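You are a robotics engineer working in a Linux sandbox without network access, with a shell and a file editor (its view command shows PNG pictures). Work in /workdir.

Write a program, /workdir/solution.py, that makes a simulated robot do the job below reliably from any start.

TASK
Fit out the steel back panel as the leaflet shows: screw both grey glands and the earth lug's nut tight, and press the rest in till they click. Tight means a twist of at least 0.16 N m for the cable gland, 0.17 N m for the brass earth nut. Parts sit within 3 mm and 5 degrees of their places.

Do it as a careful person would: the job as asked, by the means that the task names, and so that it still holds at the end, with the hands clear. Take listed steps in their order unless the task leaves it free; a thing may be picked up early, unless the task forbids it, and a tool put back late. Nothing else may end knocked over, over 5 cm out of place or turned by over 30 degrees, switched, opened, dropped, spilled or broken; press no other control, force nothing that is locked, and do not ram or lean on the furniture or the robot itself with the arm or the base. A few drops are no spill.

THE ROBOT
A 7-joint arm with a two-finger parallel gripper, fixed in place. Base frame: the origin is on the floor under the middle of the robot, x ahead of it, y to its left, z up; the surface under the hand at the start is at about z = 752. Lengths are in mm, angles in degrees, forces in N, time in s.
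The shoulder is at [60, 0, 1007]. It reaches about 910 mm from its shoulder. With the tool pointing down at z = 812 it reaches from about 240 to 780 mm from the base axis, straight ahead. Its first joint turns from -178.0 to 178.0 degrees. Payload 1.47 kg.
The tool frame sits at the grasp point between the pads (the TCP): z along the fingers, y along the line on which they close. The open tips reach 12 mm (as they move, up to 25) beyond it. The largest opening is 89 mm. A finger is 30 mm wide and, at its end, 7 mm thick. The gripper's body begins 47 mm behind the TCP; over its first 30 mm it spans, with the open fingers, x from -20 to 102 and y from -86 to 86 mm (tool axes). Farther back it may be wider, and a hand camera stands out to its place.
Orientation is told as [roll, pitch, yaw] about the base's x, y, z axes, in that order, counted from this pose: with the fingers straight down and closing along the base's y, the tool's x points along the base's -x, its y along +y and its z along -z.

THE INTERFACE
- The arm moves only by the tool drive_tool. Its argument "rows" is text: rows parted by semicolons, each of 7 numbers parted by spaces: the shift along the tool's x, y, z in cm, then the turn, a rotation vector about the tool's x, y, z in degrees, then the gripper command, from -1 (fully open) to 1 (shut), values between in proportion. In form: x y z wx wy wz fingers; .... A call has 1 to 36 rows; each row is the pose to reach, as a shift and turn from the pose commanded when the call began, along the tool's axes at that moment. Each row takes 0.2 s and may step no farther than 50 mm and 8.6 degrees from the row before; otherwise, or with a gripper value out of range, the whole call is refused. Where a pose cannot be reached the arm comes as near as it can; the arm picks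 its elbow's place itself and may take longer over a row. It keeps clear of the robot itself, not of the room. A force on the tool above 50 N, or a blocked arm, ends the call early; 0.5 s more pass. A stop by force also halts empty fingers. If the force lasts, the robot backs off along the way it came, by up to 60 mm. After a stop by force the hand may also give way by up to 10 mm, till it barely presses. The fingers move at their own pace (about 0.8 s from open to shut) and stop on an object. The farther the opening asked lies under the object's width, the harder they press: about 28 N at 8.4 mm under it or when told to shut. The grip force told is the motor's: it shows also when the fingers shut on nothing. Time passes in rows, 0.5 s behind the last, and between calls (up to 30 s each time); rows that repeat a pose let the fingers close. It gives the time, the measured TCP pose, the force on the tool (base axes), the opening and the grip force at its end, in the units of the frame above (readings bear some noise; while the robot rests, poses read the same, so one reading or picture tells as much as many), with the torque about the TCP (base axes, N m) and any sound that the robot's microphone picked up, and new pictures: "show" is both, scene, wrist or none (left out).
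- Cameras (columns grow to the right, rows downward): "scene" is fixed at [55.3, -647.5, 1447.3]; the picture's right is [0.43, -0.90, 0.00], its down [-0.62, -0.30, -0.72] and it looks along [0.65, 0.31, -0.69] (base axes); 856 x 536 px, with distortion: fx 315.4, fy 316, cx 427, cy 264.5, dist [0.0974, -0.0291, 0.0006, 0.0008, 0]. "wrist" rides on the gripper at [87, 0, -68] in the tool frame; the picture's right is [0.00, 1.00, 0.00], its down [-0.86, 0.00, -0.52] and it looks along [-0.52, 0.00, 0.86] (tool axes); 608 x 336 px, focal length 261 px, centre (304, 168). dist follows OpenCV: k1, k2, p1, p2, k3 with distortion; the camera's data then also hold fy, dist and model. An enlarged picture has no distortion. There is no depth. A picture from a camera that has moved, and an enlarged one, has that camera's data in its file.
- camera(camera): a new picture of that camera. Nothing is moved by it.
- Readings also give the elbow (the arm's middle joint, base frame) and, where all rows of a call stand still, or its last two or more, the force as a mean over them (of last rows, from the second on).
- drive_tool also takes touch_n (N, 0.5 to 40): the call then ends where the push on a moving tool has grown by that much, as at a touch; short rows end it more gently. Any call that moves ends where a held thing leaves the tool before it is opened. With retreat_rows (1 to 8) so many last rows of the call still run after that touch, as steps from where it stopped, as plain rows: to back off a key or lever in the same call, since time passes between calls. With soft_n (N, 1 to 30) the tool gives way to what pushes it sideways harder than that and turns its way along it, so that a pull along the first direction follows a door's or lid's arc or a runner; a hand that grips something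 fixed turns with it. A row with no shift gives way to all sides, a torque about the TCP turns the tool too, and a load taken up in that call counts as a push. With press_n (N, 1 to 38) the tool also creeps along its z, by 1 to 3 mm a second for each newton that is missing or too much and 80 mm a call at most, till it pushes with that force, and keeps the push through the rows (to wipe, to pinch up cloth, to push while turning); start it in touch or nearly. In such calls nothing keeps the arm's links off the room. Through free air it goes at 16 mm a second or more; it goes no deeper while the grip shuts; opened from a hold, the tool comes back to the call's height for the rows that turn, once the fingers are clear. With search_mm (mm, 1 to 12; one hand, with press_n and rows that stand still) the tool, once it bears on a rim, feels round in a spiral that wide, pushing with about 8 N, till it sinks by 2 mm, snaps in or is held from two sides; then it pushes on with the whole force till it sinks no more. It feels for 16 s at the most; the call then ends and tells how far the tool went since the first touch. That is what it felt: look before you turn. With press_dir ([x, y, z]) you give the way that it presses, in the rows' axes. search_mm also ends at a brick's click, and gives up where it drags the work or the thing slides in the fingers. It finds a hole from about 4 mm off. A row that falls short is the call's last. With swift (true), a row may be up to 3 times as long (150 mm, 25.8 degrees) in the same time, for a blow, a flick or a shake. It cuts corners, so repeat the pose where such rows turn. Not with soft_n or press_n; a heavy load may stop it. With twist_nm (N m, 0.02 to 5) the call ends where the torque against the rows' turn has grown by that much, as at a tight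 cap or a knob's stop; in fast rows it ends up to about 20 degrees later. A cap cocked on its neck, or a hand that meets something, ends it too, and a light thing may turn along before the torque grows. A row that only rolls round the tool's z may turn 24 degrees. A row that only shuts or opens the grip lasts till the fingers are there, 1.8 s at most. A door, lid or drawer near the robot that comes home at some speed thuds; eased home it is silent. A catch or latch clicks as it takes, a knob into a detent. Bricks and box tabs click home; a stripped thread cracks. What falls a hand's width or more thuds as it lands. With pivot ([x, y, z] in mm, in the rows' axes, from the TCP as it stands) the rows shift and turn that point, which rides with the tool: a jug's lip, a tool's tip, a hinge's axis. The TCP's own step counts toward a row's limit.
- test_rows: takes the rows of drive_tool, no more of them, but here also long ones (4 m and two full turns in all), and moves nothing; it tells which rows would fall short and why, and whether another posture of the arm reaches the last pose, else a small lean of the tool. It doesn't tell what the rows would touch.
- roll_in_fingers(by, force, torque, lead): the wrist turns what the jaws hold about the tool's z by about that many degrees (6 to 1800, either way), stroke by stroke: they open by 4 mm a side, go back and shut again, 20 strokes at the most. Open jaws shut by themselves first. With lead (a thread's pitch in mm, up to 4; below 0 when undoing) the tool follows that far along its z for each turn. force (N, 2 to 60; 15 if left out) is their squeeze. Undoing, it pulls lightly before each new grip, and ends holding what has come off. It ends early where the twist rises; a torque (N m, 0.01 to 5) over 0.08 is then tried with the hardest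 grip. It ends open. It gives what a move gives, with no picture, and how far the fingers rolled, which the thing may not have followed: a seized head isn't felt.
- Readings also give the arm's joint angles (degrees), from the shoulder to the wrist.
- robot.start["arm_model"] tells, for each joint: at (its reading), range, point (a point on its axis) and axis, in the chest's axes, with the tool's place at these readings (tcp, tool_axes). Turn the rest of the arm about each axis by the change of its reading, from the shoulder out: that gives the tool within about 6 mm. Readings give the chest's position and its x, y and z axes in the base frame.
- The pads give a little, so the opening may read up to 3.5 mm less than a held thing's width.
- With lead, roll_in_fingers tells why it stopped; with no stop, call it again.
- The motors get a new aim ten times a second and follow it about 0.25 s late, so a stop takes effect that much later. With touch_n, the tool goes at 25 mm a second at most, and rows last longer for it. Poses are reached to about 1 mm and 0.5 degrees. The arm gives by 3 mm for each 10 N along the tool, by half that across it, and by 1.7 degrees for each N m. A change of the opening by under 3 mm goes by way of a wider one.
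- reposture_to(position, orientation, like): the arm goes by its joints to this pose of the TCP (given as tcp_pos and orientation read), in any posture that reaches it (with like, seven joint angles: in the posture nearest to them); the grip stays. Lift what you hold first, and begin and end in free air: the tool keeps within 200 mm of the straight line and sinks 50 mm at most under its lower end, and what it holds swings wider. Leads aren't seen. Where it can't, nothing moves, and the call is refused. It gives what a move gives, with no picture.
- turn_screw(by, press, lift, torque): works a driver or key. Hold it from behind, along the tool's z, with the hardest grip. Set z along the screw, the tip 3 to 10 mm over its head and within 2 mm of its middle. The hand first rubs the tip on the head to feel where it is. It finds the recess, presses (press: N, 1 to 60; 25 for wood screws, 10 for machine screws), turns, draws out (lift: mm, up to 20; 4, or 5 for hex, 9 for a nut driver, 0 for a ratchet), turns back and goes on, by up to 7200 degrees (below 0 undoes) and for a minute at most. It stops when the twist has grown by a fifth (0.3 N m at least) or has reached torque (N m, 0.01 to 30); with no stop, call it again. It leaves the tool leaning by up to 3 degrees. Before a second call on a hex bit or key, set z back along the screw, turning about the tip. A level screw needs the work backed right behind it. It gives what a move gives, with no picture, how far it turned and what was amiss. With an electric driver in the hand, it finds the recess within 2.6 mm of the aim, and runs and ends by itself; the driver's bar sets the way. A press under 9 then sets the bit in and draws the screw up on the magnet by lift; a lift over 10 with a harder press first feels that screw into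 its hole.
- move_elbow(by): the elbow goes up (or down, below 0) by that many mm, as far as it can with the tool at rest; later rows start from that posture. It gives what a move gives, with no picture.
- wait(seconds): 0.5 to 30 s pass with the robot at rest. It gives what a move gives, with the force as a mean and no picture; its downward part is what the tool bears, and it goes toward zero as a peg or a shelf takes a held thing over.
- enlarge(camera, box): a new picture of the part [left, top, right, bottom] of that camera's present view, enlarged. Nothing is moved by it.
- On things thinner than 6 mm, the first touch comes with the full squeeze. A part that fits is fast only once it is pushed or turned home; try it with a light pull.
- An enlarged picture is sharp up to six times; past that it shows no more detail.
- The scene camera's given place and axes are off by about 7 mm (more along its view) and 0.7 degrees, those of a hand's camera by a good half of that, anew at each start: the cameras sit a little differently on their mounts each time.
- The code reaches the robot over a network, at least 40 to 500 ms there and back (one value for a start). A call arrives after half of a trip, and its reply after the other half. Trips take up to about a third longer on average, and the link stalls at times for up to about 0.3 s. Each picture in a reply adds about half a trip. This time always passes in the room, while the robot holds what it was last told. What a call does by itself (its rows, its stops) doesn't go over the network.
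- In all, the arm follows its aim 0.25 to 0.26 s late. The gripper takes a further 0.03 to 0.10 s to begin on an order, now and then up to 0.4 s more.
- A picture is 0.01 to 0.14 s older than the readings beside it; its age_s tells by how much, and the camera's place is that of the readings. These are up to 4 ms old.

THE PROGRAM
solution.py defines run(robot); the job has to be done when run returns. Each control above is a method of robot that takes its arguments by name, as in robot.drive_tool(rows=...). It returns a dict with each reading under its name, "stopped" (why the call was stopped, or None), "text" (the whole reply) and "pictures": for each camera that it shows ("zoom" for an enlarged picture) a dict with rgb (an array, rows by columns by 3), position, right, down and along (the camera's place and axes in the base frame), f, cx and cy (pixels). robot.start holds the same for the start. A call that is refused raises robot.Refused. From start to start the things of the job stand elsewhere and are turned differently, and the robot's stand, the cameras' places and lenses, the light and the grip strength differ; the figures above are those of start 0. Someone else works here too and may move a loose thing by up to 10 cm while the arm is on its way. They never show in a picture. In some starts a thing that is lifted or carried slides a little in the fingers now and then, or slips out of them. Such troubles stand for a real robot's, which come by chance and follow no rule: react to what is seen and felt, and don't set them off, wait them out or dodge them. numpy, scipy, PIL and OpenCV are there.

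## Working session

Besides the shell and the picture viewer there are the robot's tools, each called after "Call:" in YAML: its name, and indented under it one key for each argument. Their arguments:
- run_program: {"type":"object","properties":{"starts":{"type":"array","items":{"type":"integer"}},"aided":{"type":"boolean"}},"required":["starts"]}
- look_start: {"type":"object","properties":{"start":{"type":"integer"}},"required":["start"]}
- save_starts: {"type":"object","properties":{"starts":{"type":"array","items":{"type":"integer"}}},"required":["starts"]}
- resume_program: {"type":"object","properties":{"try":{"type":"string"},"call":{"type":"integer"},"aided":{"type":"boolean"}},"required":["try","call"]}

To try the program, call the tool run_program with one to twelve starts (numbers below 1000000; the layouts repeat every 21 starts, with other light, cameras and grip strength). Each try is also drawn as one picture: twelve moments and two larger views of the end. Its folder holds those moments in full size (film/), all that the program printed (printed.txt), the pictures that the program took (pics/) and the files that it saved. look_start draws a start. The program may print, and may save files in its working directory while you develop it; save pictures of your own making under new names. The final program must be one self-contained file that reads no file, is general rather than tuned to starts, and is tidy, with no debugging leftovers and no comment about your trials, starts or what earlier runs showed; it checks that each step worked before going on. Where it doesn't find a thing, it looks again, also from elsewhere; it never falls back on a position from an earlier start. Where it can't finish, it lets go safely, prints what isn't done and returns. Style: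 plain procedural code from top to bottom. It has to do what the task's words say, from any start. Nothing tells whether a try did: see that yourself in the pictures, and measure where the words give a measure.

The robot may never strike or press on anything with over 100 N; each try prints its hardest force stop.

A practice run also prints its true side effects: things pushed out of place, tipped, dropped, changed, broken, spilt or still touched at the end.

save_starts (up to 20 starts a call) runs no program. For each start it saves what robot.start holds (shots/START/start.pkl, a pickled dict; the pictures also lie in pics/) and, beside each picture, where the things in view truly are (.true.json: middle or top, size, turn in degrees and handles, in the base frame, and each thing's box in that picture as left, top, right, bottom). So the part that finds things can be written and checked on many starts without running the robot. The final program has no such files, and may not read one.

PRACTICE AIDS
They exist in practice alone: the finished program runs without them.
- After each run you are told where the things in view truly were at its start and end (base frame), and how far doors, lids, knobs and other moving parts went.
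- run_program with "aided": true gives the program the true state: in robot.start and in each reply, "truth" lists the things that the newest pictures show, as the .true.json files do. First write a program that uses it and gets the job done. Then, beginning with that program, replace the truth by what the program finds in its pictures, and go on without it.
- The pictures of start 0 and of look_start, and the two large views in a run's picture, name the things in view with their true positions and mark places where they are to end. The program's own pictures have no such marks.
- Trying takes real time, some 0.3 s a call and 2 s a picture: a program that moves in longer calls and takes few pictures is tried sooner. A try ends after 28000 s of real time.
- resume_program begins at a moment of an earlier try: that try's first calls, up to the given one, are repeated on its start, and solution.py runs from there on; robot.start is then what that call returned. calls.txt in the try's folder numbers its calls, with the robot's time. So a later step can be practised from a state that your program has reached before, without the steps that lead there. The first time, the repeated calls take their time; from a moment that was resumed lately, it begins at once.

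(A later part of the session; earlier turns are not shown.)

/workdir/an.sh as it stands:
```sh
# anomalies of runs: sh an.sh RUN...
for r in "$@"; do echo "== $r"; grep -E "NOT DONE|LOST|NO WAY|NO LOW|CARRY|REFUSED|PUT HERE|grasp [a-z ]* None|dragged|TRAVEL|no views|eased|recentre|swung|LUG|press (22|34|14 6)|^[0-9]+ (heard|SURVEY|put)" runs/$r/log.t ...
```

Call:
run_program:
  starts: [32,30,20,42,45,46,54,57]

```text
start 32: the program ran to its end; ended at 1864 s after 895 calls; force stops 0; side effects: none; picture: runs/030_start32/film.png
truly, at the start (base frame, mm): earth lug middle [312.0, -572.0, 767.0], turned -135.0 degrees; rubber buffer middle [815.0, 24.0, 750.0], turned -9.0 degrees; rubber buffer middle [513.0, 39.0, 750.0], turned -136.0 degrees; rubber buffer middle [309.0, -199.0, 750.0], turned 75.0 degrees; rubber buffer middle [539.0, -13.0, 751.0], turned 99.0 degrees; stepped grommet middle [720.0, 47.0, 752.0], turned -64.0 degrees; stepped grommet middle [607.0, 103.0, 752.0], turned 98.0 degrees; stepped grommet middle [810.0, -223.0, 752.0], turned 16.0 degrees; cable clip middle [93.0, -407.0, 751.0], turned 33.0 degrees; cable clip middle [349.0, -673.0, 751.0], turned 26.0 degrees; cable clip middle [278.0, -238.0, 751.0], turned 142.0 degrees; vent grille middle [882.0, -106.0, 748.0], turned 40.0 degrees; green signal lamp middle [199.0, -348.0, 754.0], turned 94.0 degrees; red signal lamp middle [69.0, -553.0, 754.0], turned -51.0 degrees; cable gland middle [217.0, -268.0, 758.0], turned -93.0 degrees; cable gland middle [52.0, -612.0, 758.0], turned 123.0 degrees
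truly, at the end (base frame, mm): earth lug middle [541.0, -201.0, 774.0], turned -135.0 degrees; rubber buffer middle [502.0, -123.0, 773.0], turned -38.0 degrees; rubber buffer middle [619.0, -240.0, 773.0], turned -145.0 degrees; rubber buffer middle [382.0, -478.0, 773.0], turned 76.0 degrees; rubber buffer middle [265.0, -361.0, 773.0], turned 87.0 degrees; stepped grommet middle [479.0, -175.0, 776.0], turned -47.0 degrees; stepped grommet middle [444.0, -211.0, 776.0], turned 109.0 degrees; stepped grommet middle [409.0, -246.0, 776.0], turned 2.0 degrees; cable clip middle [350.0, -392.0, 774.0], turned 45.0 degrees; cable clip middle [428.0, -315.0, 774.0], turned -135.0 degrees; cable clip middle [389.0, -353.0, 774.0], turned 45.0 degrees; vent grille middle [528.0, -288.0, 772.0], turned 45.0 degrees; green signal lamp middle [458.0, -373.0, 775.0], turned 128.0 degrees; red signal lamp middle [419.0, -411.0, 775.0], turned -11.0 degrees; cable gland middle [364.0, -291.0, 780.0], turned -105.0 degrees; cable gland middle [319.0, -336.0, 780.0], turned -164.0 degrees
The panel is fitted out.

start 30: the program ran to its end; ended at 3738 s after 2111 calls; force stops 0; side effects: none; picture: runs/030_start30/film.png
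truly, at the start (base frame, mm): earth lug middle [670.0, -83.0, 767.0], turned -90.0 degrees; rubber buffer middle [709.0, 427.0, 751.0], turned 17.0 degrees; rubber buffer middle [659.0, 526.0, 753.0], turned 139.0 degrees; rubber buffer middle [735.0, 264.0, 751.0], turned -59.0 degrees; rubber buffer middle [435.0, 350.0, 750.0], turned -74.0 degrees; stepped grommet middle [424.0, 570.0, 752.0], turned 9.0 degrees; stepped grommet middle [449.0, 642.0, 752.0], turned -171.0 degrees; stepped grommet middle [436.0, 248.0, 752.0], turned -94.0 degrees; cable clip middle [720.0, -32.0, 751.0], turned -175.0 degrees; cable clip middle [484.0, -21.0, 751.0], turned 0.0 degrees; cable clip middle [439.0, -53.0, 752.0], turned 130.0 degrees; vent grille middle [798.0, 445.0, 748.0], turned -133.0 degrees; green signal lamp middle [382.0, -124.0, 754.0], turned -72.0 degrees; red signal lamp middle [395.0, -189.0, 754.0], turned 26.0 degrees; cable gland middle [407.0, 142.0, 758.0], turned 23.0 degrees; cable gland middle [401.0, 75.0, 758.0], turned 142.0 degrees
truly, at the end (base frame, mm): earth lug middle [575.0, 341.0, 774.0], turned -90.0 degrees; rubber buffer middle [658.0, 32.0, 773.0], turned -91.0 degrees; rubber buffer middle [658.0, 368.0, 773.0], turned 128.0 degrees; rubber buffer middle [167.0, 11.0, 59.0], turned -140.0 degrees; rubber buffer middle [492.0, 32.0, 773.0], turned -85.0 degrees; stepped grommet middle [513.0, 215.0, 776.0], turned 40.0 degrees; stepped grommet middle [513.0, 315.0, 776.0], turned -163.0 degrees; stepped grommet middle [513.0, 265.0, 776.0], turned -54.0 degrees; cable clip middle [575.0, 125.0, 774.0], turned 90.0 degrees; cable clip middle [575.0, 180.0, 774.0], turned 90.0 degrees; cable clip middle [575.0, 70.0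, 774.0], turned -90.0 degrees; vent grille middle [627.0, 270.0, 772.0], turned -90.0 degrees; green signal lamp middle [637.0, 160.0, 775.0], turned -42.0 degrees; red signal lamp middle [637.0, 105.0, 775.0], turned 71.0 degrees; cable gland middle [513.0, 88.0, 780.0], turned 0.0 degrees; cable gland middle [513.0, 152.0, 780.0], turned 120.0 degrees
Not done: buffer

start 20: the program ran to its end; ended at 2000 s after 1003 calls; force stops 0; side effects: none; picture: runs/030_start20/film.png
truly, at the start (base frame, mm): earth lug middle [639.0, 238.0, 767.0], turned -45.0 degrees; rubber buffer middle [-48.0, 593.0, 750.0], turned 18.0 degrees; rubber buffer middle [415.0, 546.0, 750.0], turned 159.0 degrees; rubber buffer middle [65.0, 750.0, 750.0], turned -88.0 degrees; rubber buffer middle [194.0, 768.0, 750.0], turned -58.0 degrees; stepped grommet middle [154.0, 394.0, 755.0], turned 84.0 degrees; stepped grommet middle [378.0, 604.0, 752.0], turned 86.0 degrees; stepped grommet middle [255.0, 272.0, 752.0], turned 85.0 degrees; cable clip middle [588.0, -19.0, 751.0], turned 62.0 degrees; cable clip middle [446.0, 135.0, 758.0], turned -66.0 degrees; cable clip middle [617.0, 361.0, 751.0], turned 19.0 degrees; vent grille middle [68.0, 431.0, 753.0], turned -116.0 degrees; green signal lamp middle [340.0, 157.0, 754.0], turned -38.0 degrees; red signal lamp middle [380.0, 123.0, 754.0], turned 56.0 degrees; cable gland middle [472.0, 506.0, 758.0], turned 175.0 degrees; cable gland middle [782.0, 324.0, 758.0], turned 140.0 degrees
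truly, at the end (base frame, mm): earth lug middle [271.0, 471.0, 774.0], turned -45.0 degrees; rubber buffer middle [194.0, 431.0, 773.0], turned -6.0 degrees; rubber buffer middle [431.0, 194.0, 773.0], turned 138.0 degrees; rubber buffer middle [549.0, 311.0, 773.0], turned -119.0 degrees; rubber buffer middle [311.0, 549.0, 773.0], turned -102.0 degrees; stepped grommet middle [246.0, 409.0, 776.0], turned -154.0 degrees; stepped grommet middle [281.0, 373.0, 776.0], turned 134.0 degrees; stepped grommet middle [317.0, 338.0, 776.0], turned 97.0 degrees; cable clip middle [424.0, 318.0, 774.0], turned -45.0 degrees; cable clip middle [385.0, 357.0, 774.0], turned -45.0 degrees; cable clip middle [463.0, 279.0, 774.0], turned 135.0 degrees; vent grille middle [359.0, 457.0, 772.0], turned -45.0 degrees; green signal lamp middle [443.0, 387.0, 775.0], turned -22.0 degrees; red signal lamp middle [482.0, 348.0, 775.0], turned -68.0 degrees; cable gland middle [361.0, 293.0, 780.0], turned 165.0 degrees; cable gland middle [407.0, 248.0, 780.0], turned 45.0 degrees
The panel is fitted out.

start 42: the program ran to its end; ended at 2262 s after 1069 calls; force stops 0; side effects: none; picture: runs/030_start42/film.png
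truly, at the start (base frame, mm): earth lug middle [570.0, -83.0, 767.0], turned -90.0 degrees; rubber buffer middle [574.0, 610.0, 750.0], turned -172.0 degrees; rubber buffer middle [295.0, 516.0, 750.0], turned -77.0 degrees; rubber buffer middle [656.0, 486.0, 750.0], turned 167.0 degrees; rubber buffer middle [298.0, 567.0, 750.0], turned 2.0 degrees; stepped grommet middle [614.0, 308.0, 755.0], turned -106.0 degrees; stepped grommet middle [456.0, 647.0, 752.0], turned 127.0 degrees; stepped grommet middle [472.0, 421.0, 764.0], turned -169.0 degrees; cable clip middle [315.0, 159.0, 751.0], turned 51.0 degrees; cable clip middle [316.0, -185.0, 751.0], turned 45.0 degrees; cable clip middle [613.0, -109.0, 751.0], turned -1.0 degrees; vent grille middle [298.0, 337.0, 748.0], turned -64.0 degrees; green signal lamp middle [301.0, -16.0, 754.0], turned -25.0 degrees; red signal lamp middle [611.0, 97.0, 754.0], turned -141.0 degrees; cable gland middle [617.0, -156.0, 758.0], turned -98.0 degrees; cable gland middle [769.0, -111.0, 758.0], turned -24.0 degrees
truly, at the end (base frame, mm): earth lug middle [475.0, 340.0, 774.0], turned -90.0 degrees; rubber buffer middle [392.0, 368.0, 773.0], turned 47.0 degrees; rubber buffer middle [558.0, 368.0, 773.0], turned -142.0 degrees; rubber buffer middle [392.0, 32.0, 773.0], turned 119.0 degrees; rubber buffer middle [558.0, 32.0, 773.0], turned -69.0 degrees; stepped grommet middle [413.0, 315.0, 776.0], turned -150.0 degrees; stepped grommet middle [413.0, 215.0, 776.0], turned 111.0 degrees; stepped grommet middle [413.0, 265.0, 776.0], turned 118.0 degrees; cable clip middle [475.0, 70.0, 774.0], turned 90.0 degrees; cable clip middle [475.0, 125.0, 774.0], turned 90.0 degrees; cable clip middle [475.0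, 180.0, 774.0], turned -90.0 degrees; vent grille middle [527.0, 270.0, 772.0], turned -90.0 degrees; green signal lamp middle [537.0, 160.0, 775.0], turned -15.0 degrees; red signal lamp middle [537.0, 105.0, 775.0], turned -134.0 degrees; cable gland middle [413.0, 88.0, 780.0], turned -180.0 degrees; cable gland middle [413.0, 152.0, 780.0], turned -120.0 degrees
The panel is fitted out.

start 45: the program ran to its end; ended at 1846 s after 983 calls; force stops 0; side effects: none; picture: runs/030_start45/film.png
truly, at the start (base frame, mm): earth lug middle [519.0, -390.0, 767.0], turned -89.0 degrees; rubber buffer middle [253.0, 13.0, 750.0], turned 119.0 degrees; rubber buffer middle [297.0, 353.0, 750.0], turned -133.0 degrees; rubber buffer middle [574.0, 350.0, 750.0], turned -7.0 degrees; rubber buffer middle [578.0, 109.0, 750.0], turned 85.0 degrees; stepped grommet middle [274.0, -62.0, 752.0], turned -74.0 degrees; stepped grommet middle [486.0, 354.0, 752.0], turned -145.0 degrees; stepped grommet middle [252.0, 142.0, 752.0], turned 70.0 degrees; cable clip middle [252.0, -236.0, 751.0], turned 170.0 degrees; cable clip middle [643.0, -397.0, 751.0], turned -139.0 degrees; cable clip middle [266.0, -133.0, 751.0], turned 157.0 degrees; vent grille middle [621.0, 214.0, 748.0], turned 99.0 degrees; green signal lamp middle [540.0, -320.0, 759.0], turned -79.0 degrees; red signal lamp middle [588.0, -517.0, 754.0], turned -78.0 degrees; cable gland middle [248.0, -447.0, 758.0], turned 54.0 degrees; cable gland middle [445.0, -544.0, 753.0], turned 18.0 degrees
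truly, at the end (base frame, mm): earth lug middle [424.0, 41.0, 774.0], turned -90.0 degrees; rubber buffer middle [508.0, -268.0, 773.0], turned 44.0 degrees; rubber buffer middle [342.0, 68.0, 773.0], turned -177.0 degrees; rubber buffer middle [342.0, -268.0, 773.0], turned -88.0 degrees; rubber buffer middle [508.0, 68.0, 773.0], turned 146.0 degrees; stepped grommet middle [363.0, -35.0, 776.0], turned -118.0 degrees; stepped grommet middle [363.0, -85.0, 776.0], turned 165.0 degrees; stepped grommet middle [363.0, 15.0, 776.0], turned 93.0 degrees; cable clip middle [425.0, -175.0, 774.0], turned 90.0 degrees; cable clip middle [425.0, -120.0, 774.0], turned 90.0 degrees; vent grille middle [477.0, -30.0, 772.0], turned -90.0 degrees; green signal lamp middle [487.0, -140.0, 775.0], turned -12.0 degrees; red signal lamp middle [487.0, -195.0, 775.0], turned 62.0 degrees; cable gland middle [363.0, -148.0, 780.0], turned 120.0 degrees; cable gland middle [363.0, -212.0, 780.0], turned 49.0 degrees; brass earth nut middle [425.0, 55.0, 781.0], turned 164.0 degrees
The panel is fitted out.

start 46: the program ran to its end; ended at 1891 s after 968 calls; force stops 0; side effects: none; picture: runs/030_start46/film.png
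truly, at the start (base frame, mm): earth lug middle [620.0, -233.0, 767.0], turned -90.0 degrees; rubber buffer middle [353.0, 86.0, 750.0], turned 169.0 degrees; rubber buffer middle [343.0, 207.0, 750.0], turned -72.0 degrees; rubber buffer middle [369.0, 497.0, 750.0], turned 110.0 degrees; rubber buffer middle [530.0, 488.0, 750.0], turned -94.0 degrees; stepped grommet middle [574.0, 503.0, 752.0], turned 180.0 degrees; stepped grommet middle [341.0, 277.0, 752.0], turned 124.0 degrees; stepped grommet middle [607.0, 382.0, 755.0], turned 123.0 degrees; cable clip middle [374.0, -326.0, 748.0], turned 128.0 degrees; cable clip middle [381.0, -188.0, 751.0], turned 135.0 degrees; cable clip middle [474.0, -385.0, 751.0], turned 61.0 degrees; vent grille middle [751.0, 322.0, 748.0], turned 67.0 degrees; green signal lamp middle [708.0, -303.0, 754.0], turned -66.0 degrees; red signal lamp middle [355.0, 44.0, 754.0], turned -122.0 degrees; cable gland middle [672.0, 7.0, 758.0], turned 16.0 degrees; cable gland middle [588.0, -385.0, 753.0], turned -9.0 degrees
truly, at the end (base frame, mm): earth lug middle [525.0, 190.0, 774.0], turned -90.0 degrees; rubber buffer middle [608.0, -118.0, 773.0], turned 149.0 degrees; rubber buffer middle [608.0, 218.0, 773.0], turned -118.0 degrees; rubber buffer middle [442.0, 218.0, 773.0], turned 87.0 degrees; rubber buffer middle [442.0, -118.0, 773.0], turned -166.0 degrees; stepped grommet middle [463.0, 115.0, 776.0], turned -152.0 degrees; stepped grommet middle [463.0, 165.0, 776.0], turned 133.0 degrees; stepped grommet middle [463.0, 65.0, 776.0], turned 136.0 degrees; cable clip middle [525.0, -25.0, 774.0], turned -90.0 degrees; cable clip middle [525.0, -80.0, 774.0], turned 90.0 degrees; cable clip middle [525.0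, 30.0, 774.0], turned -91.0 degrees; vent grille middle [577.0, 120.0, 772.0], turned 90.0 degrees; green signal lamp middle [587.0, 10.0, 775.0], turned 115.0 degrees; red signal lamp middle [587.0, -45.0, 775.0], turned 104.0 degrees; cable gland middle [463.0, 2.0, 780.0], turned -120.0 degrees; cable gland middle [463.0, -62.0, 780.0], turned 179.0 degrees
The panel is fitted out.

start 54: the program ran to its end; ended at 2104 s after 963 calls; force stops 0; side effects: none; picture: runs/030_start54/film.png
truly, at the start (base frame, mm): earth lug middle [238.0, -568.0, 767.0], turned -135.0 degrees; rubber buffer middle [664.0, -113.0, 753.0], turned 180.0 degrees; rubber buffer middle [676.0, -257.0, 750.0], turned -63.0 degrees; rubber buffer middle [736.0, -34.0, 750.0], turned 108.0 degrees; rubber buffer middle [536.0, 122.0, 750.0], turned 65.0 degrees; stepped grommet middle [535.0, -391.0, 752.0], turned -174.0 degrees; stepped grommet middle [484.0, 60.0, 752.0], turned 32.0 degrees; stepped grommet middle [625.0, -294.0, 752.0], turned 180.0 degrees; cable clip middle [128.0, -293.0, 751.0], turned -115.0 degrees; cable clip middle [406.0, -480.0, 748.0], turned 40.0 degrees; cable clip middle [28.0, -578.0, 751.0], turned 109.0 degrees; vent grille middle [682.0, 51.0, 748.0], turned -157.0 degrees; green signal lamp middle [-15.0, -553.0, 754.0], turned -145.0 degrees; red signal lamp middle [368.0, -653.0, 754.0], turned 69.0 degrees; cable gland middle [213.0, -205.0, 758.0], turned 50.0 degrees; cable gland middle [143.0, -697.0, 758.0], turned -98.0 degrees
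truly, at the end (base frame, mm): earth lug middle [471.0, -201.0, 774.0], turned -135.0 degrees; rubber buffer middle [311.0, -478.0, 773.0], turned -103.0 degrees; rubber buffer middle [194.0, -361.0, 773.0], turned -148.0 degrees; rubber buffer middle [549.0, -240.0, 773.0], turned 69.0 degrees; rubber buffer middle [431.0, -123.0, 773.0], turned 30.0 degrees; stepped grommet middle [409.0, -175.0, 776.0], turned -175.0 degrees; stepped grommet middle [338.0, -246.0, 776.0], turned -20.0 degrees; stepped grommet middle [373.0, -211.0, 776.0], turned -174.0 degrees; cable clip middle [318.0, -353.0, 774.0], turned -135.0 degrees; cable clip middle [279.0, -392.0, 774.0], turned -135.0 degrees; cable clip middle [357.0, -315.0, 774.0], turned 45.0 degrees; vent grille middle [458.0, -288.0, 772.0], turned -135.0 degrees; green signal lamp middle [387.0, -373.0, 775.0], turned 139.0 degrees; red signal lamp middle [348.0, -411.0, 775.0], turned 68.0 degrees; cable gland middle [248.0, -336.0, 780.0], turned 15.0 degrees; cable gland middle [294.0, -291.0, 780.0], turned 16.0 degrees
The panel is fitted out.

start 57: the program ran to its end; ended at 1577 s after 814 calls; force stops 0; side effects: none; picture: runs/030_start57/film.png
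truly, at the start (base frame, mm): earth lug middle [566.0, -437.0, 767.0], turned -96.0 degrees; rubber buffer middle [632.0, 17.0, 750.0], turned -58.0 degrees; rubber buffer middle [564.0, 339.0, 750.0], turned -141.0 degrees; rubber buffer middle [632.0, 279.0, 750.0], turned 111.0 degrees; rubber buffer middle [340.0, 166.0, 750.0], turned -140.0 degrees; stepped grommet middle [519.0, 284.0, 752.0], turned -158.0 degrees; stepped grommet middle [552.0, 171.0, 755.0], turned 133.0 degrees; stepped grommet middle [363.0, 290.0, 752.0], turned 12.0 degrees; cable clip middle [639.0, -273.0, 751.0], turned 40.0 degrees; cable clip middle [358.0, -371.0, 751.0], turned 180.0 degrees; cable clip middle [315.0, -338.0, 751.0], turned 1.0 degrees; vent grille middle [727.0, 168.0, 748.0], turned 24.0 degrees; green signal lamp middle [307.0, -175.0, 754.0], turned -17.0 degrees; red signal lamp middle [427.0, -629.0, 751.0], turned -22.0 degrees; cable gland middle [538.0, -626.0, 753.0], turned -139.0 degrees; cable gland middle [301.0, -419.0, 758.0], turned 121.0 degrees
truly, at the end (base frame, mm): earth lug middle [475.0, -9.0, 774.0], turned -90.0 degrees; rubber buffer middle [558.0, 18.0, 773.0], turned -97.0 degrees; rubber buffer middle [558.0, -318.0, 773.0], turned -168.0 degrees; rubber buffer middle [392.0, 18.0, 773.0], turned 80.0 degrees; rubber buffer middle [392.0, -318.0, 773.0], turned -1.0 degrees; stepped grommet middle [413.0, -85.0, 776.0], turned 60.0 degrees; stepped grommet middle [413.0, -135.0, 776.0], turned 115.0 degrees; stepped grommet middle [413.0, -35.0, 776.0], turned -97.0 degrees; cable clip middle [475.0, -280.0, 774.0], turned 90.0 degrees; cable clip middle [475.0, -170.0, 774.0], turned 90.0 degrees; cable clip middle [475.0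, -225.0, 774.0], turned -90.0 degrees; vent grille middle [527.0, -80.0, 772.0], turned -90.0 degrees; green signal lamp middle [537.0, -190.0, 775.0], turned 4.0 degrees; red signal lamp middle [537.0, -245.0, 775.0], turned -72.0 degrees; cable gland middle [413.0, -262.0, 780.0], turned -120.0 degrees; cable gland middle [413.0, -198.0, 780.0], turned 180.0 degrees
The panel is fitted out.
```

```bash
cd /workdir; sh an.sh $(cd runs; ls -d 030_start*) 2>&1 | sed 's/stopped in row [0-9]*: the held thing left the tool[^|]*/left/g' | cut -c1-1500
```

```text
== 030_start20
94 SURVEY|116 --- grasp gland None|162 dragged 45 -20 [-27. -65. 0.] [ 0.7 -0.1 -36.3] [0.3, -0.5, 1.2] []|254 SURVEY|321 put|366 NO LOW WAY [ 506. -126. 54.] [ 519. -158. 53.]|380 put|496 recentre [-0.6 0.2 2. ]|574 NO LOW WAY [-25. 166. 67.] [ 48. -61. 88.]|717 NO LOW WAY [ -11. -153. 59.] [-15. -62. 77.]|767 NO LOW WAY [-160. 168. 58.] [-65. -62. 77.]|818 NO LOW WAY [-169. -144. 59.] [ 510. -131. 51.]|834 put|933 NO LOW WAY [178. 164. 58.] [134. -0. 78.]|1018 press 22 0 [-8.7, -7.2, 22.6] ['heard: snap']|1055 NO LOW WAY [ 217. -114. 66.] [20. -0. 80.]|1109 NO LOW WAY [-257. -174. 59.] [-70. 52. 75.]|1160 NO LOW WAY [ 129. -174. 60.] [40. 62. 81.]|1209 NO LOW WAY [ 188. -153. 54.] [ 464. -158. 47.]|1221 put|1262 NO LOW WAY [ 456. -128. 55.] [ 474. -156. 49.]|1276 put|1375 NO LOW WAY [292. 95. 74.] [-131. 0. 87.]|1401 LUG 0.4 [0.64 0.53] []|1442 NO LOW WAY [427. -58. 61.] [-155. 1. 97.]|1635 LUG 0.3 [0.41 0.45] []|1733 put|1823 NO LOW WAY [-404. 151. 54.] [ 456. -146. 50.]|1839 put|1926 NO LOW WAY [-92. 154. 59.] [168. -83. 79.]|2000 heard ['snap'] cpu 210|
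== 030_start30
92 SURVEY|400 SURVEY|476 NO LOW WAY [ 65. -170. 68.] [ 48. -62. 88.]|664 NO LOW WAY [-438. -128. 54.] [468. -66. 50.]|679 put|714 NO LOW WAY [472. -61. 56.] [-65. -62. 78.]|717 TRAVEL STOP [-65. -63. 138.] the held thing left the tool; the commanded pose is now the measured one|717 LOST 0.0 [-65. -63. 138.] the held thing left the tool; the commanded pose is now the measured one|759 SURVEY|839 NO LOW WAY [270. 12. 75.] [-115. -62. 78.]|895 NO LOW WAY [ 246. -145. 59.] [ 464. -134. 54.]|905 put|939 NO LOW WAY [ 462. -142. 58.] [130. -0. 78.]|996 NO LOW WAY [238. 145. 65.] [473. -46. 61.]|1006 put|1115 put|1153 NO LOW WAY [ 460. -131. 58.] [21. 0. 78.]|1258 put|1356 NO LOW WAY [ 323. -193. 60.] [40. 62. 80.]|1403 NO LOW WAY [ 389. -180. 60.] [95. 62. 80.]|1456 NO LOW WAY [292. 94. 74.] [-131. 0. 87.]|1501 LUG -0.1 [0.63 0.53] []|1540 NO LOW WAY [191. 140. 60.] [458. -40. 52.]|1555 put|1610 recentre [-0.4 0.8 1.7]|1785 LUG 0.1 [0.34 0.47] []|1806 NO LOW WAY [-223. 138. 57.] [461. -43. 50.]|1820 put|1978 put|2141 put|2176 NO LOW WAY [ 458. -117. 50.] [ 494. -158. 49.]|2190 put|2221 NO LOW WAY [ 488. -124. 54.] [ 481. -107. 47.]|2221 REFUSED|2227 TRAVEL STOP [ 483. -113. 63.] left|2227 LOST 0.0 [ 483. -113. 63.] left|2269 SURVEY|2577 SURVEY|2840 SURVEY|2864 inspect: no views black [298. 306. 15.]|3185 SURVEY|3294 SURVEY|3668 SURVEY|3738 heard ['snap', 'thud, thud'] cpu 763|
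== 030_start32
64 REFUSED|106 SURVEY|214 NO LOW WAY [495. -55. 67.] [112. -62. 88.]|243 eased [-1.5, 2.0, 0.9] []|378 NO LOW WAY [ 136. -181. 68.] [ 48. -62. 88.]|457 recentre [-1.2 -0.3 2. ]|559 put|595 NO LOW WAY [ 487. -152. 58.] [-15. -62. 77.]|704 NO LOW WAY [-441. -51. 57.] [-115. -62. 77.]|726 press 22 0 [-9.8, 2.8, 21.9] ['heard: snap']|748 NO LOW WAY [ 323. -172. 59.] [130. 0. 78.]|784 NO LOW WAY [ 72. -160. 58.] [75. 0. 78.]|842 put|956 NO LOW WAY [-437. 172. 50.] [-496. -152. 46.]|978 put|1080 NO LOW WAY [ 204. -142. 61.] [40. 58. 81.]|1127 NO LOW WAY [442. -85. 60.] [95. 62. 80.]|1252 LUG -0.2 [0.6 0.63] []|1288 NO LOW WAY [ 97. 149. 61.] [-155. 0. 96.]|1462 LUG -0.6 [0.54 0.32] []|1558 put|1597 CARRY STOP [-390. -61. 62.] left|1598 LOST 0.1 [-388. -61. 111.] None|1608 REFUSED|1649 SURVEY|1687 NO LOW WAY [ 23. -166. 59.] [168. 83. 79.]|1791 NO LOW WAY [-270. -151. 54.] [169. -81. 79.]|1847 NO LOW WAY [-436. -128. 58.] [-168. -83. 78.]|1864 heard ['snap'] cpu 166|
== 030_start42
110 SURVEY|268 SURVEY|354 put|394 NO LOW WAY [470. 48. 68.] [112. -62. 88.]|470 recentre [2. 0.3 0.4]|556 NO LOW WAY [340. 226. 64.] [472. 52. 60.]|570 put|606 NO LOW WAY [469. 46. 68.] [ 48. -62. 88.]|780 put|822 NO LOW WAY [469. 17. 56.] [-15. -62. 77.]|877 NO LOW WAY [-228. -6. 70.] [-71. -56. 77.]|955 put|998 NO LOW WAY [470. 47. 58.] [-115. -62. 77.]|1028 press 22 0 [-5.8, -7.5, 22.1] ['heard: snap']|1115 NO LOW WAY [ 387. -162. 59.] [79. -0. 79.]|1193 put|1303 NO LOW WAY [-136. -177. 55.] [-70. 52. 75.]|1375 put|1414 NO LOW WAY [ 461. -101. 60.] [40. 62. 80.]|1574 LUG 0.6 [0.64 0.53] []|1814 LUG 0.3 [0.33 0.42] []|1892 NO LOW WAY [-367. -176. 59.] [168. 83. 78.]|1947 NO LOW WAY [-317. -180. 59.] [-168. 83. 79.]|2027 put|2066 NO LOW WAY [469. 48. 58.] [168. -83. 79.]|2122 NO LOW WAY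 [-409. 100. 56.] [500. 28. 52.]|2140 put|2183 NO LOW WAY [503. 28. 54.] [494. 34. 49.]|2194 put|2262 heard ['snap'] cpu 198|
== 030_start45
89 SURVEY|139 NO LOW WAY [449. 21. 59.] [ 465. -143. 56.]|147 put|210 put|326 recentre [-1. 0. 5.4]|606 NO LOW WAY [-455. 60. 55.] [-15. -62. 77.]|673 put|769 put|803 NO LOW WAY [-471. -41. 58.] [-115. -62. 78.]|876 NO LOW WAY [ 35. -154. 58.] [-474. -38. 53.]|891 put|917 NO LOW WAY [ 137. -173. 59.] [75. 0. 79.]|1018 NO LOW WAY [-312. 196. 55.] [-72. 52. 76.]|1074 NO LOW WAY [213. 114. 64.] [39. 60. 81.]|1127 NO LOW WAY [419. 158. 53.] [ 454. -151. 50.]|1137 put|1174 NO LOW WAY [ 452. -151. 61.] [95. 62. 81.]|1230 NO LOW WAY [300. 94. 74.] [-130. -0. 87.]|1324 LUG -0.2 [0.65 0.65] []|1387 recentre [ 2.8 1.3 -0.2]|1559 LUG 0.2 [0.54 0.34] []|1640 put|1673 NO LOW WAY [-469. -41. 58.] [168. 83. 78.]|1829 NO LOW WAY [-453. -127. 59.] [-168. -83. 79.]|1846 heard ['snap'] cpu 178|
== 030_start46
92 SURVEY|144 NO LOW WAY [446. 49. 62.] [ 484. -157. 48.]|158 put|195 NO LOW WAY [ 468. -134. 67.] [112. -62. 88.]|376 NO LOW WAY [ 43. 147. 67.] [ 48. -62. 87.]|612 press 22 0 [-10.8, -0.6, 22.8] ['heard: snap']|684 press 22 0 [-8.1, -2.1, 22.4] ['heard: snap']|720 NO LOW WAY [-226. -186. 57.] [-115. -62. 77.]|754 NO LOW WAY [ 239. -145. 65.] [131. -0. 85.]|808 put|970 SURVEY|1006 NO LOW WAY [ 468. -127. 58.] [20. -0. 79.]|1069 NO LOW WAY [-275. 226. 51.] [ 492. -141. 46.]|1087 put|1179 NO LOW WAY [354. 183. 61.] [40. 62. 80.]|1229 NO LOW WAY [ 22. -170. 55.] [ 469. -157. 48.]|1231 REFUSED|1245 put|1286 NO LOW WAY [ 454. -131. 56.] [ 455. -113. 48.]|1286 REFUSED|1303 put|1340 NO LOW WAY [ 459. -133. 61.] [95. 62. 80.]|1422 LUG -0.1 [0.63 0.54] []|1457 NO LOW WAY [276. 166. 61.] [-155. -0. 97.]|1634 LUG 0.3 [0.38 0.27] []|1732 press 22 0 [-9.5, 3.4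, 22.0] ['heard: snap']|1770 NO LOW WAY [-157. -183. 58.] [-168. 83. 79.]|1794 press 22 0 [-11.8, -4.3, 22.7] ['heard: snap']|1828 NO LOW WAY [-438. 5. 59.] [168. -83. 78.]|1875 NO LOW WAY [-448. -159. 58.] [-168. -83. 79.]|1891 heard ['snap'] cpu 190|
== 030_start54
69 REFUSED|113 SURVEY|165 NO LOW WAY [ 44. -175. 62.] [-492. -150. 57.]|181 put|220 NO LOW WAY [-489. -152. 67.] [112. -62. 88.]|548 NO LOW WAY [-334. -176. 57.] [-15. -62. 77.]|600 NO LOW WAY [-184. 175. 56.] [-65. -62. 77.]|632 press 22 0 [-6.9, 4.0, 20.1] ['heard: snap']|755 REFUSED|799 SURVEY|892 NO LOW WAY [143. 188. 51.] [-488. -150. 47.]|908 put|968 put|1066 NO LOW WAY [ 167. -177. 58.] [75. -0. 78.]|1125 NO LOW WAY [439. -46. 58.] [20. 0. 78.]|1250 NO LOW WAY [454. -79. 54.] [448. -50. 47.]|1265 put|1308 NO LOW WAY [467. -73. 54.] [451. -46. 48.]|1322 put|1528 LUG -0.2 [0.6 0.53] []|1573 NO LOW WAY [ 444. -140. 62.] [-155. 0. 97.]|1714 recentre [-0.7 -0.2 1.7]|1774 LUG -0.1 [0.41 0.42] []|1854 put|2104 heard ['snap'] cpu 197|
== 030_start57
80 SURVEY|127 NO LOW WAY [466. 53. 54.] [-516. -65. 52.]|147 put|184 NO LOW WAY [-519. -83. 67.] [112. -62. 88.]|329 NO LOW WAY [ 269. -174. 68.] [ 48. -62. 88.]|604 NO LOW WAY [-441. -112. 58.] [-115. -62. 77.]|657 NO LOW WAY [123. 164. 59.] [130. -0. 79.]|706 NO LOW WAY [ 188. -162. 58.] [73. 0. 79.]|931 put|1022 NO LOW WAY [296. 90. 75.] [-131. -0. 87.]|1055 LUG 0.3 [0.62 0.62] []|1097 NO LOW WAY [435. 107. 54.] [-467. 3. 50.]|1112 put|1145 NO LOW WAY [-471. 8. 61.] [-155. 0. 97.]|1287 recentre [ 1.6 -0.1 1.5]|1333 LUG 0.6 [0.4 0.25] []|1454 NO LOW WAY [-315. -146. 56.] [-465. 13. 53.]|1456 REFUSED|1472 put|1507 NO LOW WAY [-470. 17. 58.] [168. -83. 79.]|1562 NO LOW WAY [-430. 157. 58.] [-168. -83. 79.]|1577 heard ['snap'] cpu 156|
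```

```bash
cd /workdir && grep -n "DONE nut" runs/030_start30/log.txt; awk '$1>1900 && $1<2750' runs/030_start30/log.txt | sed 's/  */ /g' | cut -c1-210 | grep -v "at grasp\|last look\|depth\|seated?" | head -90
```

```text
245:1778 DONE nut []
1939 inspect black 0.24 -> buffer 0.23 [-326.1 83.6 14.3] t3 5 no truth
1939 --- grasp buffer direct False lean 30 tool 30 x -7 open 37 rest 0
1958 gripped 25.4 28.1 [-0.3, 0.2, -0.7]
1960 low [[-324, 79, 58], [-192, 57, 90], [-60, 34, 84], [72, 12, 88], [204, 0, 83], [336, 0, 58], [468, -56, 51]]
1971 carried [ 1. 0. -3. -0. -9. -0. 8.] [ 0.4 0.4 -0.9]
1973 hold 0.52 [0.1 0.7 0.5] 4.1 no truth
1978 put [470. -52. 0.] [-1.1 -0.5 -0.6] [-0.5, -0.6, 0.2] True
1995 inspect black 0.23 -> buffer 0.61 [471.8 -52.5 10.8] t3 3 no truth
1995 --- grasp buffer direct True lean 0 tool 0 x 0 open 37 rest 0
2012 gripped 25.7 28.0 [-0.2, 0.1, 1.5]
2014 low [[472, -52, 59], [373, 0, 62], [273, 0, 72], [174, 11, 90], [75, 32, 88], [-25, 53, 87], [-124, 74, 87]]
2021 carried [ -6. 1. 13. -0. -12. 0. 5.] [ 0.7 -0.2 -1.1]
2025 hold 0.42 [ 0.1 0.4 -1.2] 2.1 no truth
2032 press 14 3 [0.5, 0.1, -0.1] ['the tool went since the first touch: [-0.2, 0.2, -0.9]', 'heard: snap', 'stopped in row 5: it sank and bears again, or is held from two sides; the commanded pose i']
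2036 DONE buffer ['snap']
2047 inspect black 0.91 -> buffer 0.56 [-149.9 -140.2 11. ] t4 3 no truth
2047 --- grasp buffer direct True lean 0 tool 0 x 0 open 37 rest 0
2066 gripped 25.9 28.0 [0.0, 0.8, -0.7]
2068 low [[-150, -140, 70], [-95, -74, 93], [-40, -9, 81], [15, 0, 91], [69, 0, 91], [124, -46, 105]]
2073 carried [ 11. 0. -11. 0. 2. 0. -2.] [-0.3 -0.9 0.5]
2075 hold 0.49 [-1. 0.5 -0.1] 1.4 no truth
2085 press 14 3 [-0.3, 0.4, 0.3] ['the tool went since the first touch: [-0.3, 0.6, -7.8]', 'heard: snap', 'stopped in row 5: it sank and bears again, or is held from two sides; the commanded pose i']
2089 DONE buffer ['snap']
2104 inspect black 0.90 -> buffer 0.73 [-64.4 160.3 10.7] t179 3 no truth
2104 --- grasp buffer direct False lean 180 tool 0 x 4 open 37 rest 180
2122 gripped 25.3 27.9 [0.4, -0.2, 0.7]
2123 low [[-60, 159, 56], [25, 110, 85], [110, 62, 90], [195, 14, 86], [280, 0, 64], [365, 0, 54], [450, -123, 47]]
2134 carried [ 30. 2. -30. -1. 15. 2. -11.] [ 0.2 -1.5 3.1]
2136 hold 0.52 [ 0.7 0.5 -0. ] 1.6 no truth
2141 put [ 460. -132. 20.] [ 0.3 -0. -0.2] [0.6, 0.0, -0.7] True
2156 inspect black 0.73 -> buffer 0.60 [ 461.2 -131. 10.7] t179 3 no truth
2156 --- grasp buffer direct False lean 120 tool 60 x -6 open 37 rest 90
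2174 gripped 25.8 28.2 [-0.4, -0.8, 1.0]
2176 NO LOW WAY [ 458. -117. 50.] [ 494. -158. 49.]
2176 carried [ 28. 44. -2. -68. -91. 77. 91.] [41.2 36.1 0.8]
2183 hold 0.58 [-0.6 -0.3 -0.7] -0.0 no truth
2190 put [ 493. -152. 13.] [ 0.2 -0.4 0.5] [0.2, 0.2, 0.2] True
2202 inspect black 0.60 -> buffer 0.54 [ 492.2 -141.2 13.4] t90 3 no truth
2202 --- grasp buffer direct False lean 60 tool 30 x -6 open 37 rest 0
2219 gripped 25.4 28.1 [-0.6, 0.2, 0.7]
2221 NO LOW WAY [ 488. -124. 54.] [ 481. -107. 47.]
2221 carried [ -9. -19. -3. 21. 20. -26. -180.] [-17.6 -6.6 7.3]
2221 REFUSED [-25. 33. -3. 101. -19. 70. -32.] [-16. 50. 0. 81. -39. 97. 147.]
2227 TRAVEL STOP [ 483. -113. 63.] stopped in row 20: the held thing left the tool; the commanded pose is now the measured one
2227 LOST 0.0 [ 483. -113. 63.] stopped in row 20: the held thing left the tool; the commanded pose is now the measured one
2269 SURVEY black:1.32/40@-330,86 white:0.39/20@-534,-138 black:0.23/20@258,36 black:0.22/20@318,36 black:0.29/40@94,-170 black:0.24/40@28,-168 black:0.25/40@24,-62 black:0.23/40@-40,-60 black:0.26/40@86,-60 bl
2298 inspect black 1.32 -> grille 0.04 [-338. 87.9 22.6] t10 5 no truth
2329 inspect black 0.29 -> grille -0.10 [ 84.5 -152.5 17.9] t8 5 no truth
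2365 inspect black 0.28 -> grille 0.03 [-338.7 88.7 24.8] t179 5 no truth
2395 inspect black 0.26 -> buffer 0.05 [108. -64.1 34.7] t10 5 no truth
2426 inspect black 0.25 -> buffer 0.06 [ 44.7 -60.6 34.4] t7 5 no truth
2457 inspect black 0.24 -> grille -0.11 [ 30.9 -152.5 22.8] t1 5 no truth
2484 inspect black 0.23 -> buffer -0.04 [-53.6 -63.8 40.2] t21 5 no truth
2511 inspect black 0.23 -> buffer 0.00 [261.4 32.9 21.8] t60 5 no truth
2533 inspect black 0.22 -> buffer -0.03 [321.1 33.6 20.8] t15 5 no truth
2577 SURVEY black:0.30/40@-326,84 white:0.46/20@-534,-140 black:0.22/20@258,36 black:0.22/20@318,36 black:0.30/40@94,-170 black:0.24/40@28,-168 black:0.25/40@24,-62 black:0.23/40@-40,-60 black:0.27/40@86,-60
2604 inspect black 0.30 -> grille 0.04 [-338.2 88.5 25.4] t179 5 no truth
2633 inspect black 0.30 -> buffer -0.12 [ 83.5 -184.6 9.5] t30 5 no truth
2664 inspect black 0.27 -> buffer 0.04 [106.9 -58.3 40. ] t76 5 no truth
2694 inspect black 0.25 -> buffer 0.01 [ 41.5 -58.2 37.6] t53 5 no truth
2720 inspect black 0.24 -> grille -0.11 [ 33.2 -152.4 22.1] t0 5 no truth
2749 inspect black 0.23 -> buffer -0.04 [-55.1 -69.6 40.7] t22 5 no truth
```

```bash
cd /workdir && python3 - <<'E'
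import glob,re,numpy as np
lo=[];ok=[];after=[]
for f in glob.glob('runs/030_*/log.txt'):
    L=open(f).read().splitlines()
    for i,l in enumerate(L):
        if ' carried ' in l:
            a=np.array(re.findall(r'\[([^\]]*)\]',l)[0].split(),float); b=np.array(re.findall(r'\[([^\]]*)\]',l)[1].split(),float)
            if 'NO LOW' in L[i-1]: lo.append(a[2])
            else: after.append(np.r_[a,np.linalg.norm(b)])
print('j3 at start of refused low ways',sorted(np.abs(lo).astype(int).tolist()))
A=np.array(after); np.set_printoptions(suppress=True,linewidth=150); print(len(A),'drift after rows: percentiles 50,90,100'); print(np.percentile(np.abs(A),[50,90,100],axis=0).round(1))
print(A[np.argsort(-np.abs(A[:,:7]).max(1))[:8]].round(1))
E
grep -A6 "CARRY STOP" runs/030_start32/log.txt | cut -c1-250; grep -B5 "CARRY STOP" runs/030_start32/log.txt | cut -c1-200;  grep "inspect black" runs/030_start32/log.txt | cut -c1-100; echo; awk '$1>690 && $1<830' runs/030_start30/log.txt | grep "inspect\|LOST" | cut -c1-100
```

```text
j3 at start of refused low ways [0, 1, 1, 1, 1, 1, 1, 1, 1, 1, 1, 1, 1, 1, 1, 1, 1, 1, 1, 1, 1, 1, 1, 1, 1, 2, 2, 2, 2, 2, 2, 2, 2, 2, 2, 2, 2, 2, 2, 2, 2, 2, 2, 2, 2, 2, 2, 2, 2, 2, 2, 2, 2, 2, 2, 2, 2, 2, 2, 2, 2, 2, 2, 2, 2, 2, 2, 2, 2, 2, 2, 2, 2, 3, 3, 3, 3, 3, 3, 3, 3, 3, 3, 3, 3, 3, 4, 4, 4, 4, 4, 4, 4, 4, 4, 4, 4, 4, 4, 4, 4, 5, 6, 6, 8, 19]
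83 drift after rows: percentiles 50,90,100
[[17.   1.  18.   0.   8.   0.   5.   0.9]
 [34.8  5.8 42.4  1.  30.   5.  20.   2. ]
 [52.  20.  59.   8.  57.  18.  47.   3.7]]
[[-39.   20.   59.    4.  -53.  -17.   28.    0.3]
 [-26.   -0.   19.    8.  -57.   -6.   47.    1.2]
 [-52.   10.   55.   -1.  -30.    5.   21.    0.8]
 [ 34.   13.  -52.    1.   44.   -3.  -24.    1.3]
 [-43.    9.   47.   -1.  -30.    5.   20.    1.2]
 [-46.   -2.   46.   -0.    9.    0.   -6.    0.3]
 [-27.   10.   46.    2.  -33.   -7.   20.    0.7]
 [ 36.   12.  -46.    3.   35.  -18.  -20.    0.8]]
1597 CARRY STOP [-390.  -61.   62.] stopped in row 10: the held thing left the tool; the commanded pose is now the measured one
1598 LOST 0.1 [-388.  -61.  111.] None
1608 REFUSED [ -3. -36.   0. 124. -11.  79.  44.] [-66. -48.   0. 132.   6.  80. -21.]
1649 SURVEY black:0.30/44@-336,84 black:0.99/24@22,-166 black:0.93/24@-290,-190 black:0.90/23@-272,-138 black:0.88/23@-434,-128 green:0.30/20@372,356 black:0.25/20@260,36 black:0.25/20@318,36 black:0.23/20@-260,30 black:0.26/40@108,-180 black:0.27/40
1666 inspect black 0.99 -> buffer 0.63 [  22.6 -165.6   10.7] t4 3 no truth
1666 --- grasp buffer direct True lean 0 tool 0 x 0 open 37 rest 0
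1675 last look 0.67 [ 0.   0.1 -0. ]
1574 --- grasp buffer direct True lean 0 tool 0 x 0 open 37 rest 0
1581 last look 0.68 [ 0.1 -0.2 -0. ]
1591 at grasp [-0.4  0.1 -0.4] None
1592 gripped 26.2 28.0 [0.3, 0.2, -0.5]
1594 low [[-450, -152, 59], [-345, 0, 62], [-241, 0, 83], [-136, 0, 97], [-31, 7, 84], [74, 47, 97]]
1597 CARRY STOP [-390.  -61.   62.] stopped in row 10: the held thing left the tool; the commanded pose is now the measured one
925 inspect black 1.47 -> grille 0.81 [-448.4  172.8    8.9] t0 3 no truth
1002 inspect black 0.81 -> grille 0.71 [-491.3 -141.8    8.8] t0 3 no truth
1495 inspect black 1.34 -> grille 0.03 [-336.1   86.    22.1] t1 5 no truth
1519 inspect black 1.01 -> buffer 0.68 [-493.3   34.    10.8] t2 3 no truth
1574 inspect black 0.68 -> buffer 0.64 [-450.7 -152.3   10.7] t3 3 no truth
1666 inspect black 0.99 -> buffer 0.63 [  22.6 -165.6   10.7] t4 3 no truth
1720 inspect black 0.93 -> buffer 0.66 [-290.3 -189.5   10.7] t2 3 no truth
1771 inspect black 0.90 -> buffer 0.60 [-271.4 -135.    11.2] t43 3 no truth
1825 inspect black 0.88 -> buffer 0.63 [-435.3 -129.4   10.9] t3 3 no truth

694 inspect blue 0.76 -> grommet 0.74 [471.8 -61.6  13.3] t0 3 no truth
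717 LOST 0.0 [-65. -63. 138.] the held thing left the tool; the commanded pose is now the measured o
776 inspect blue 1.09 -> grommet 0.74 [ -48.3 -139.4   13.3] t0 3 no truth
819 inspect blue 1.04 -> grommet 0.72 [269.   12.7  29.5] t0 3 no truth
```

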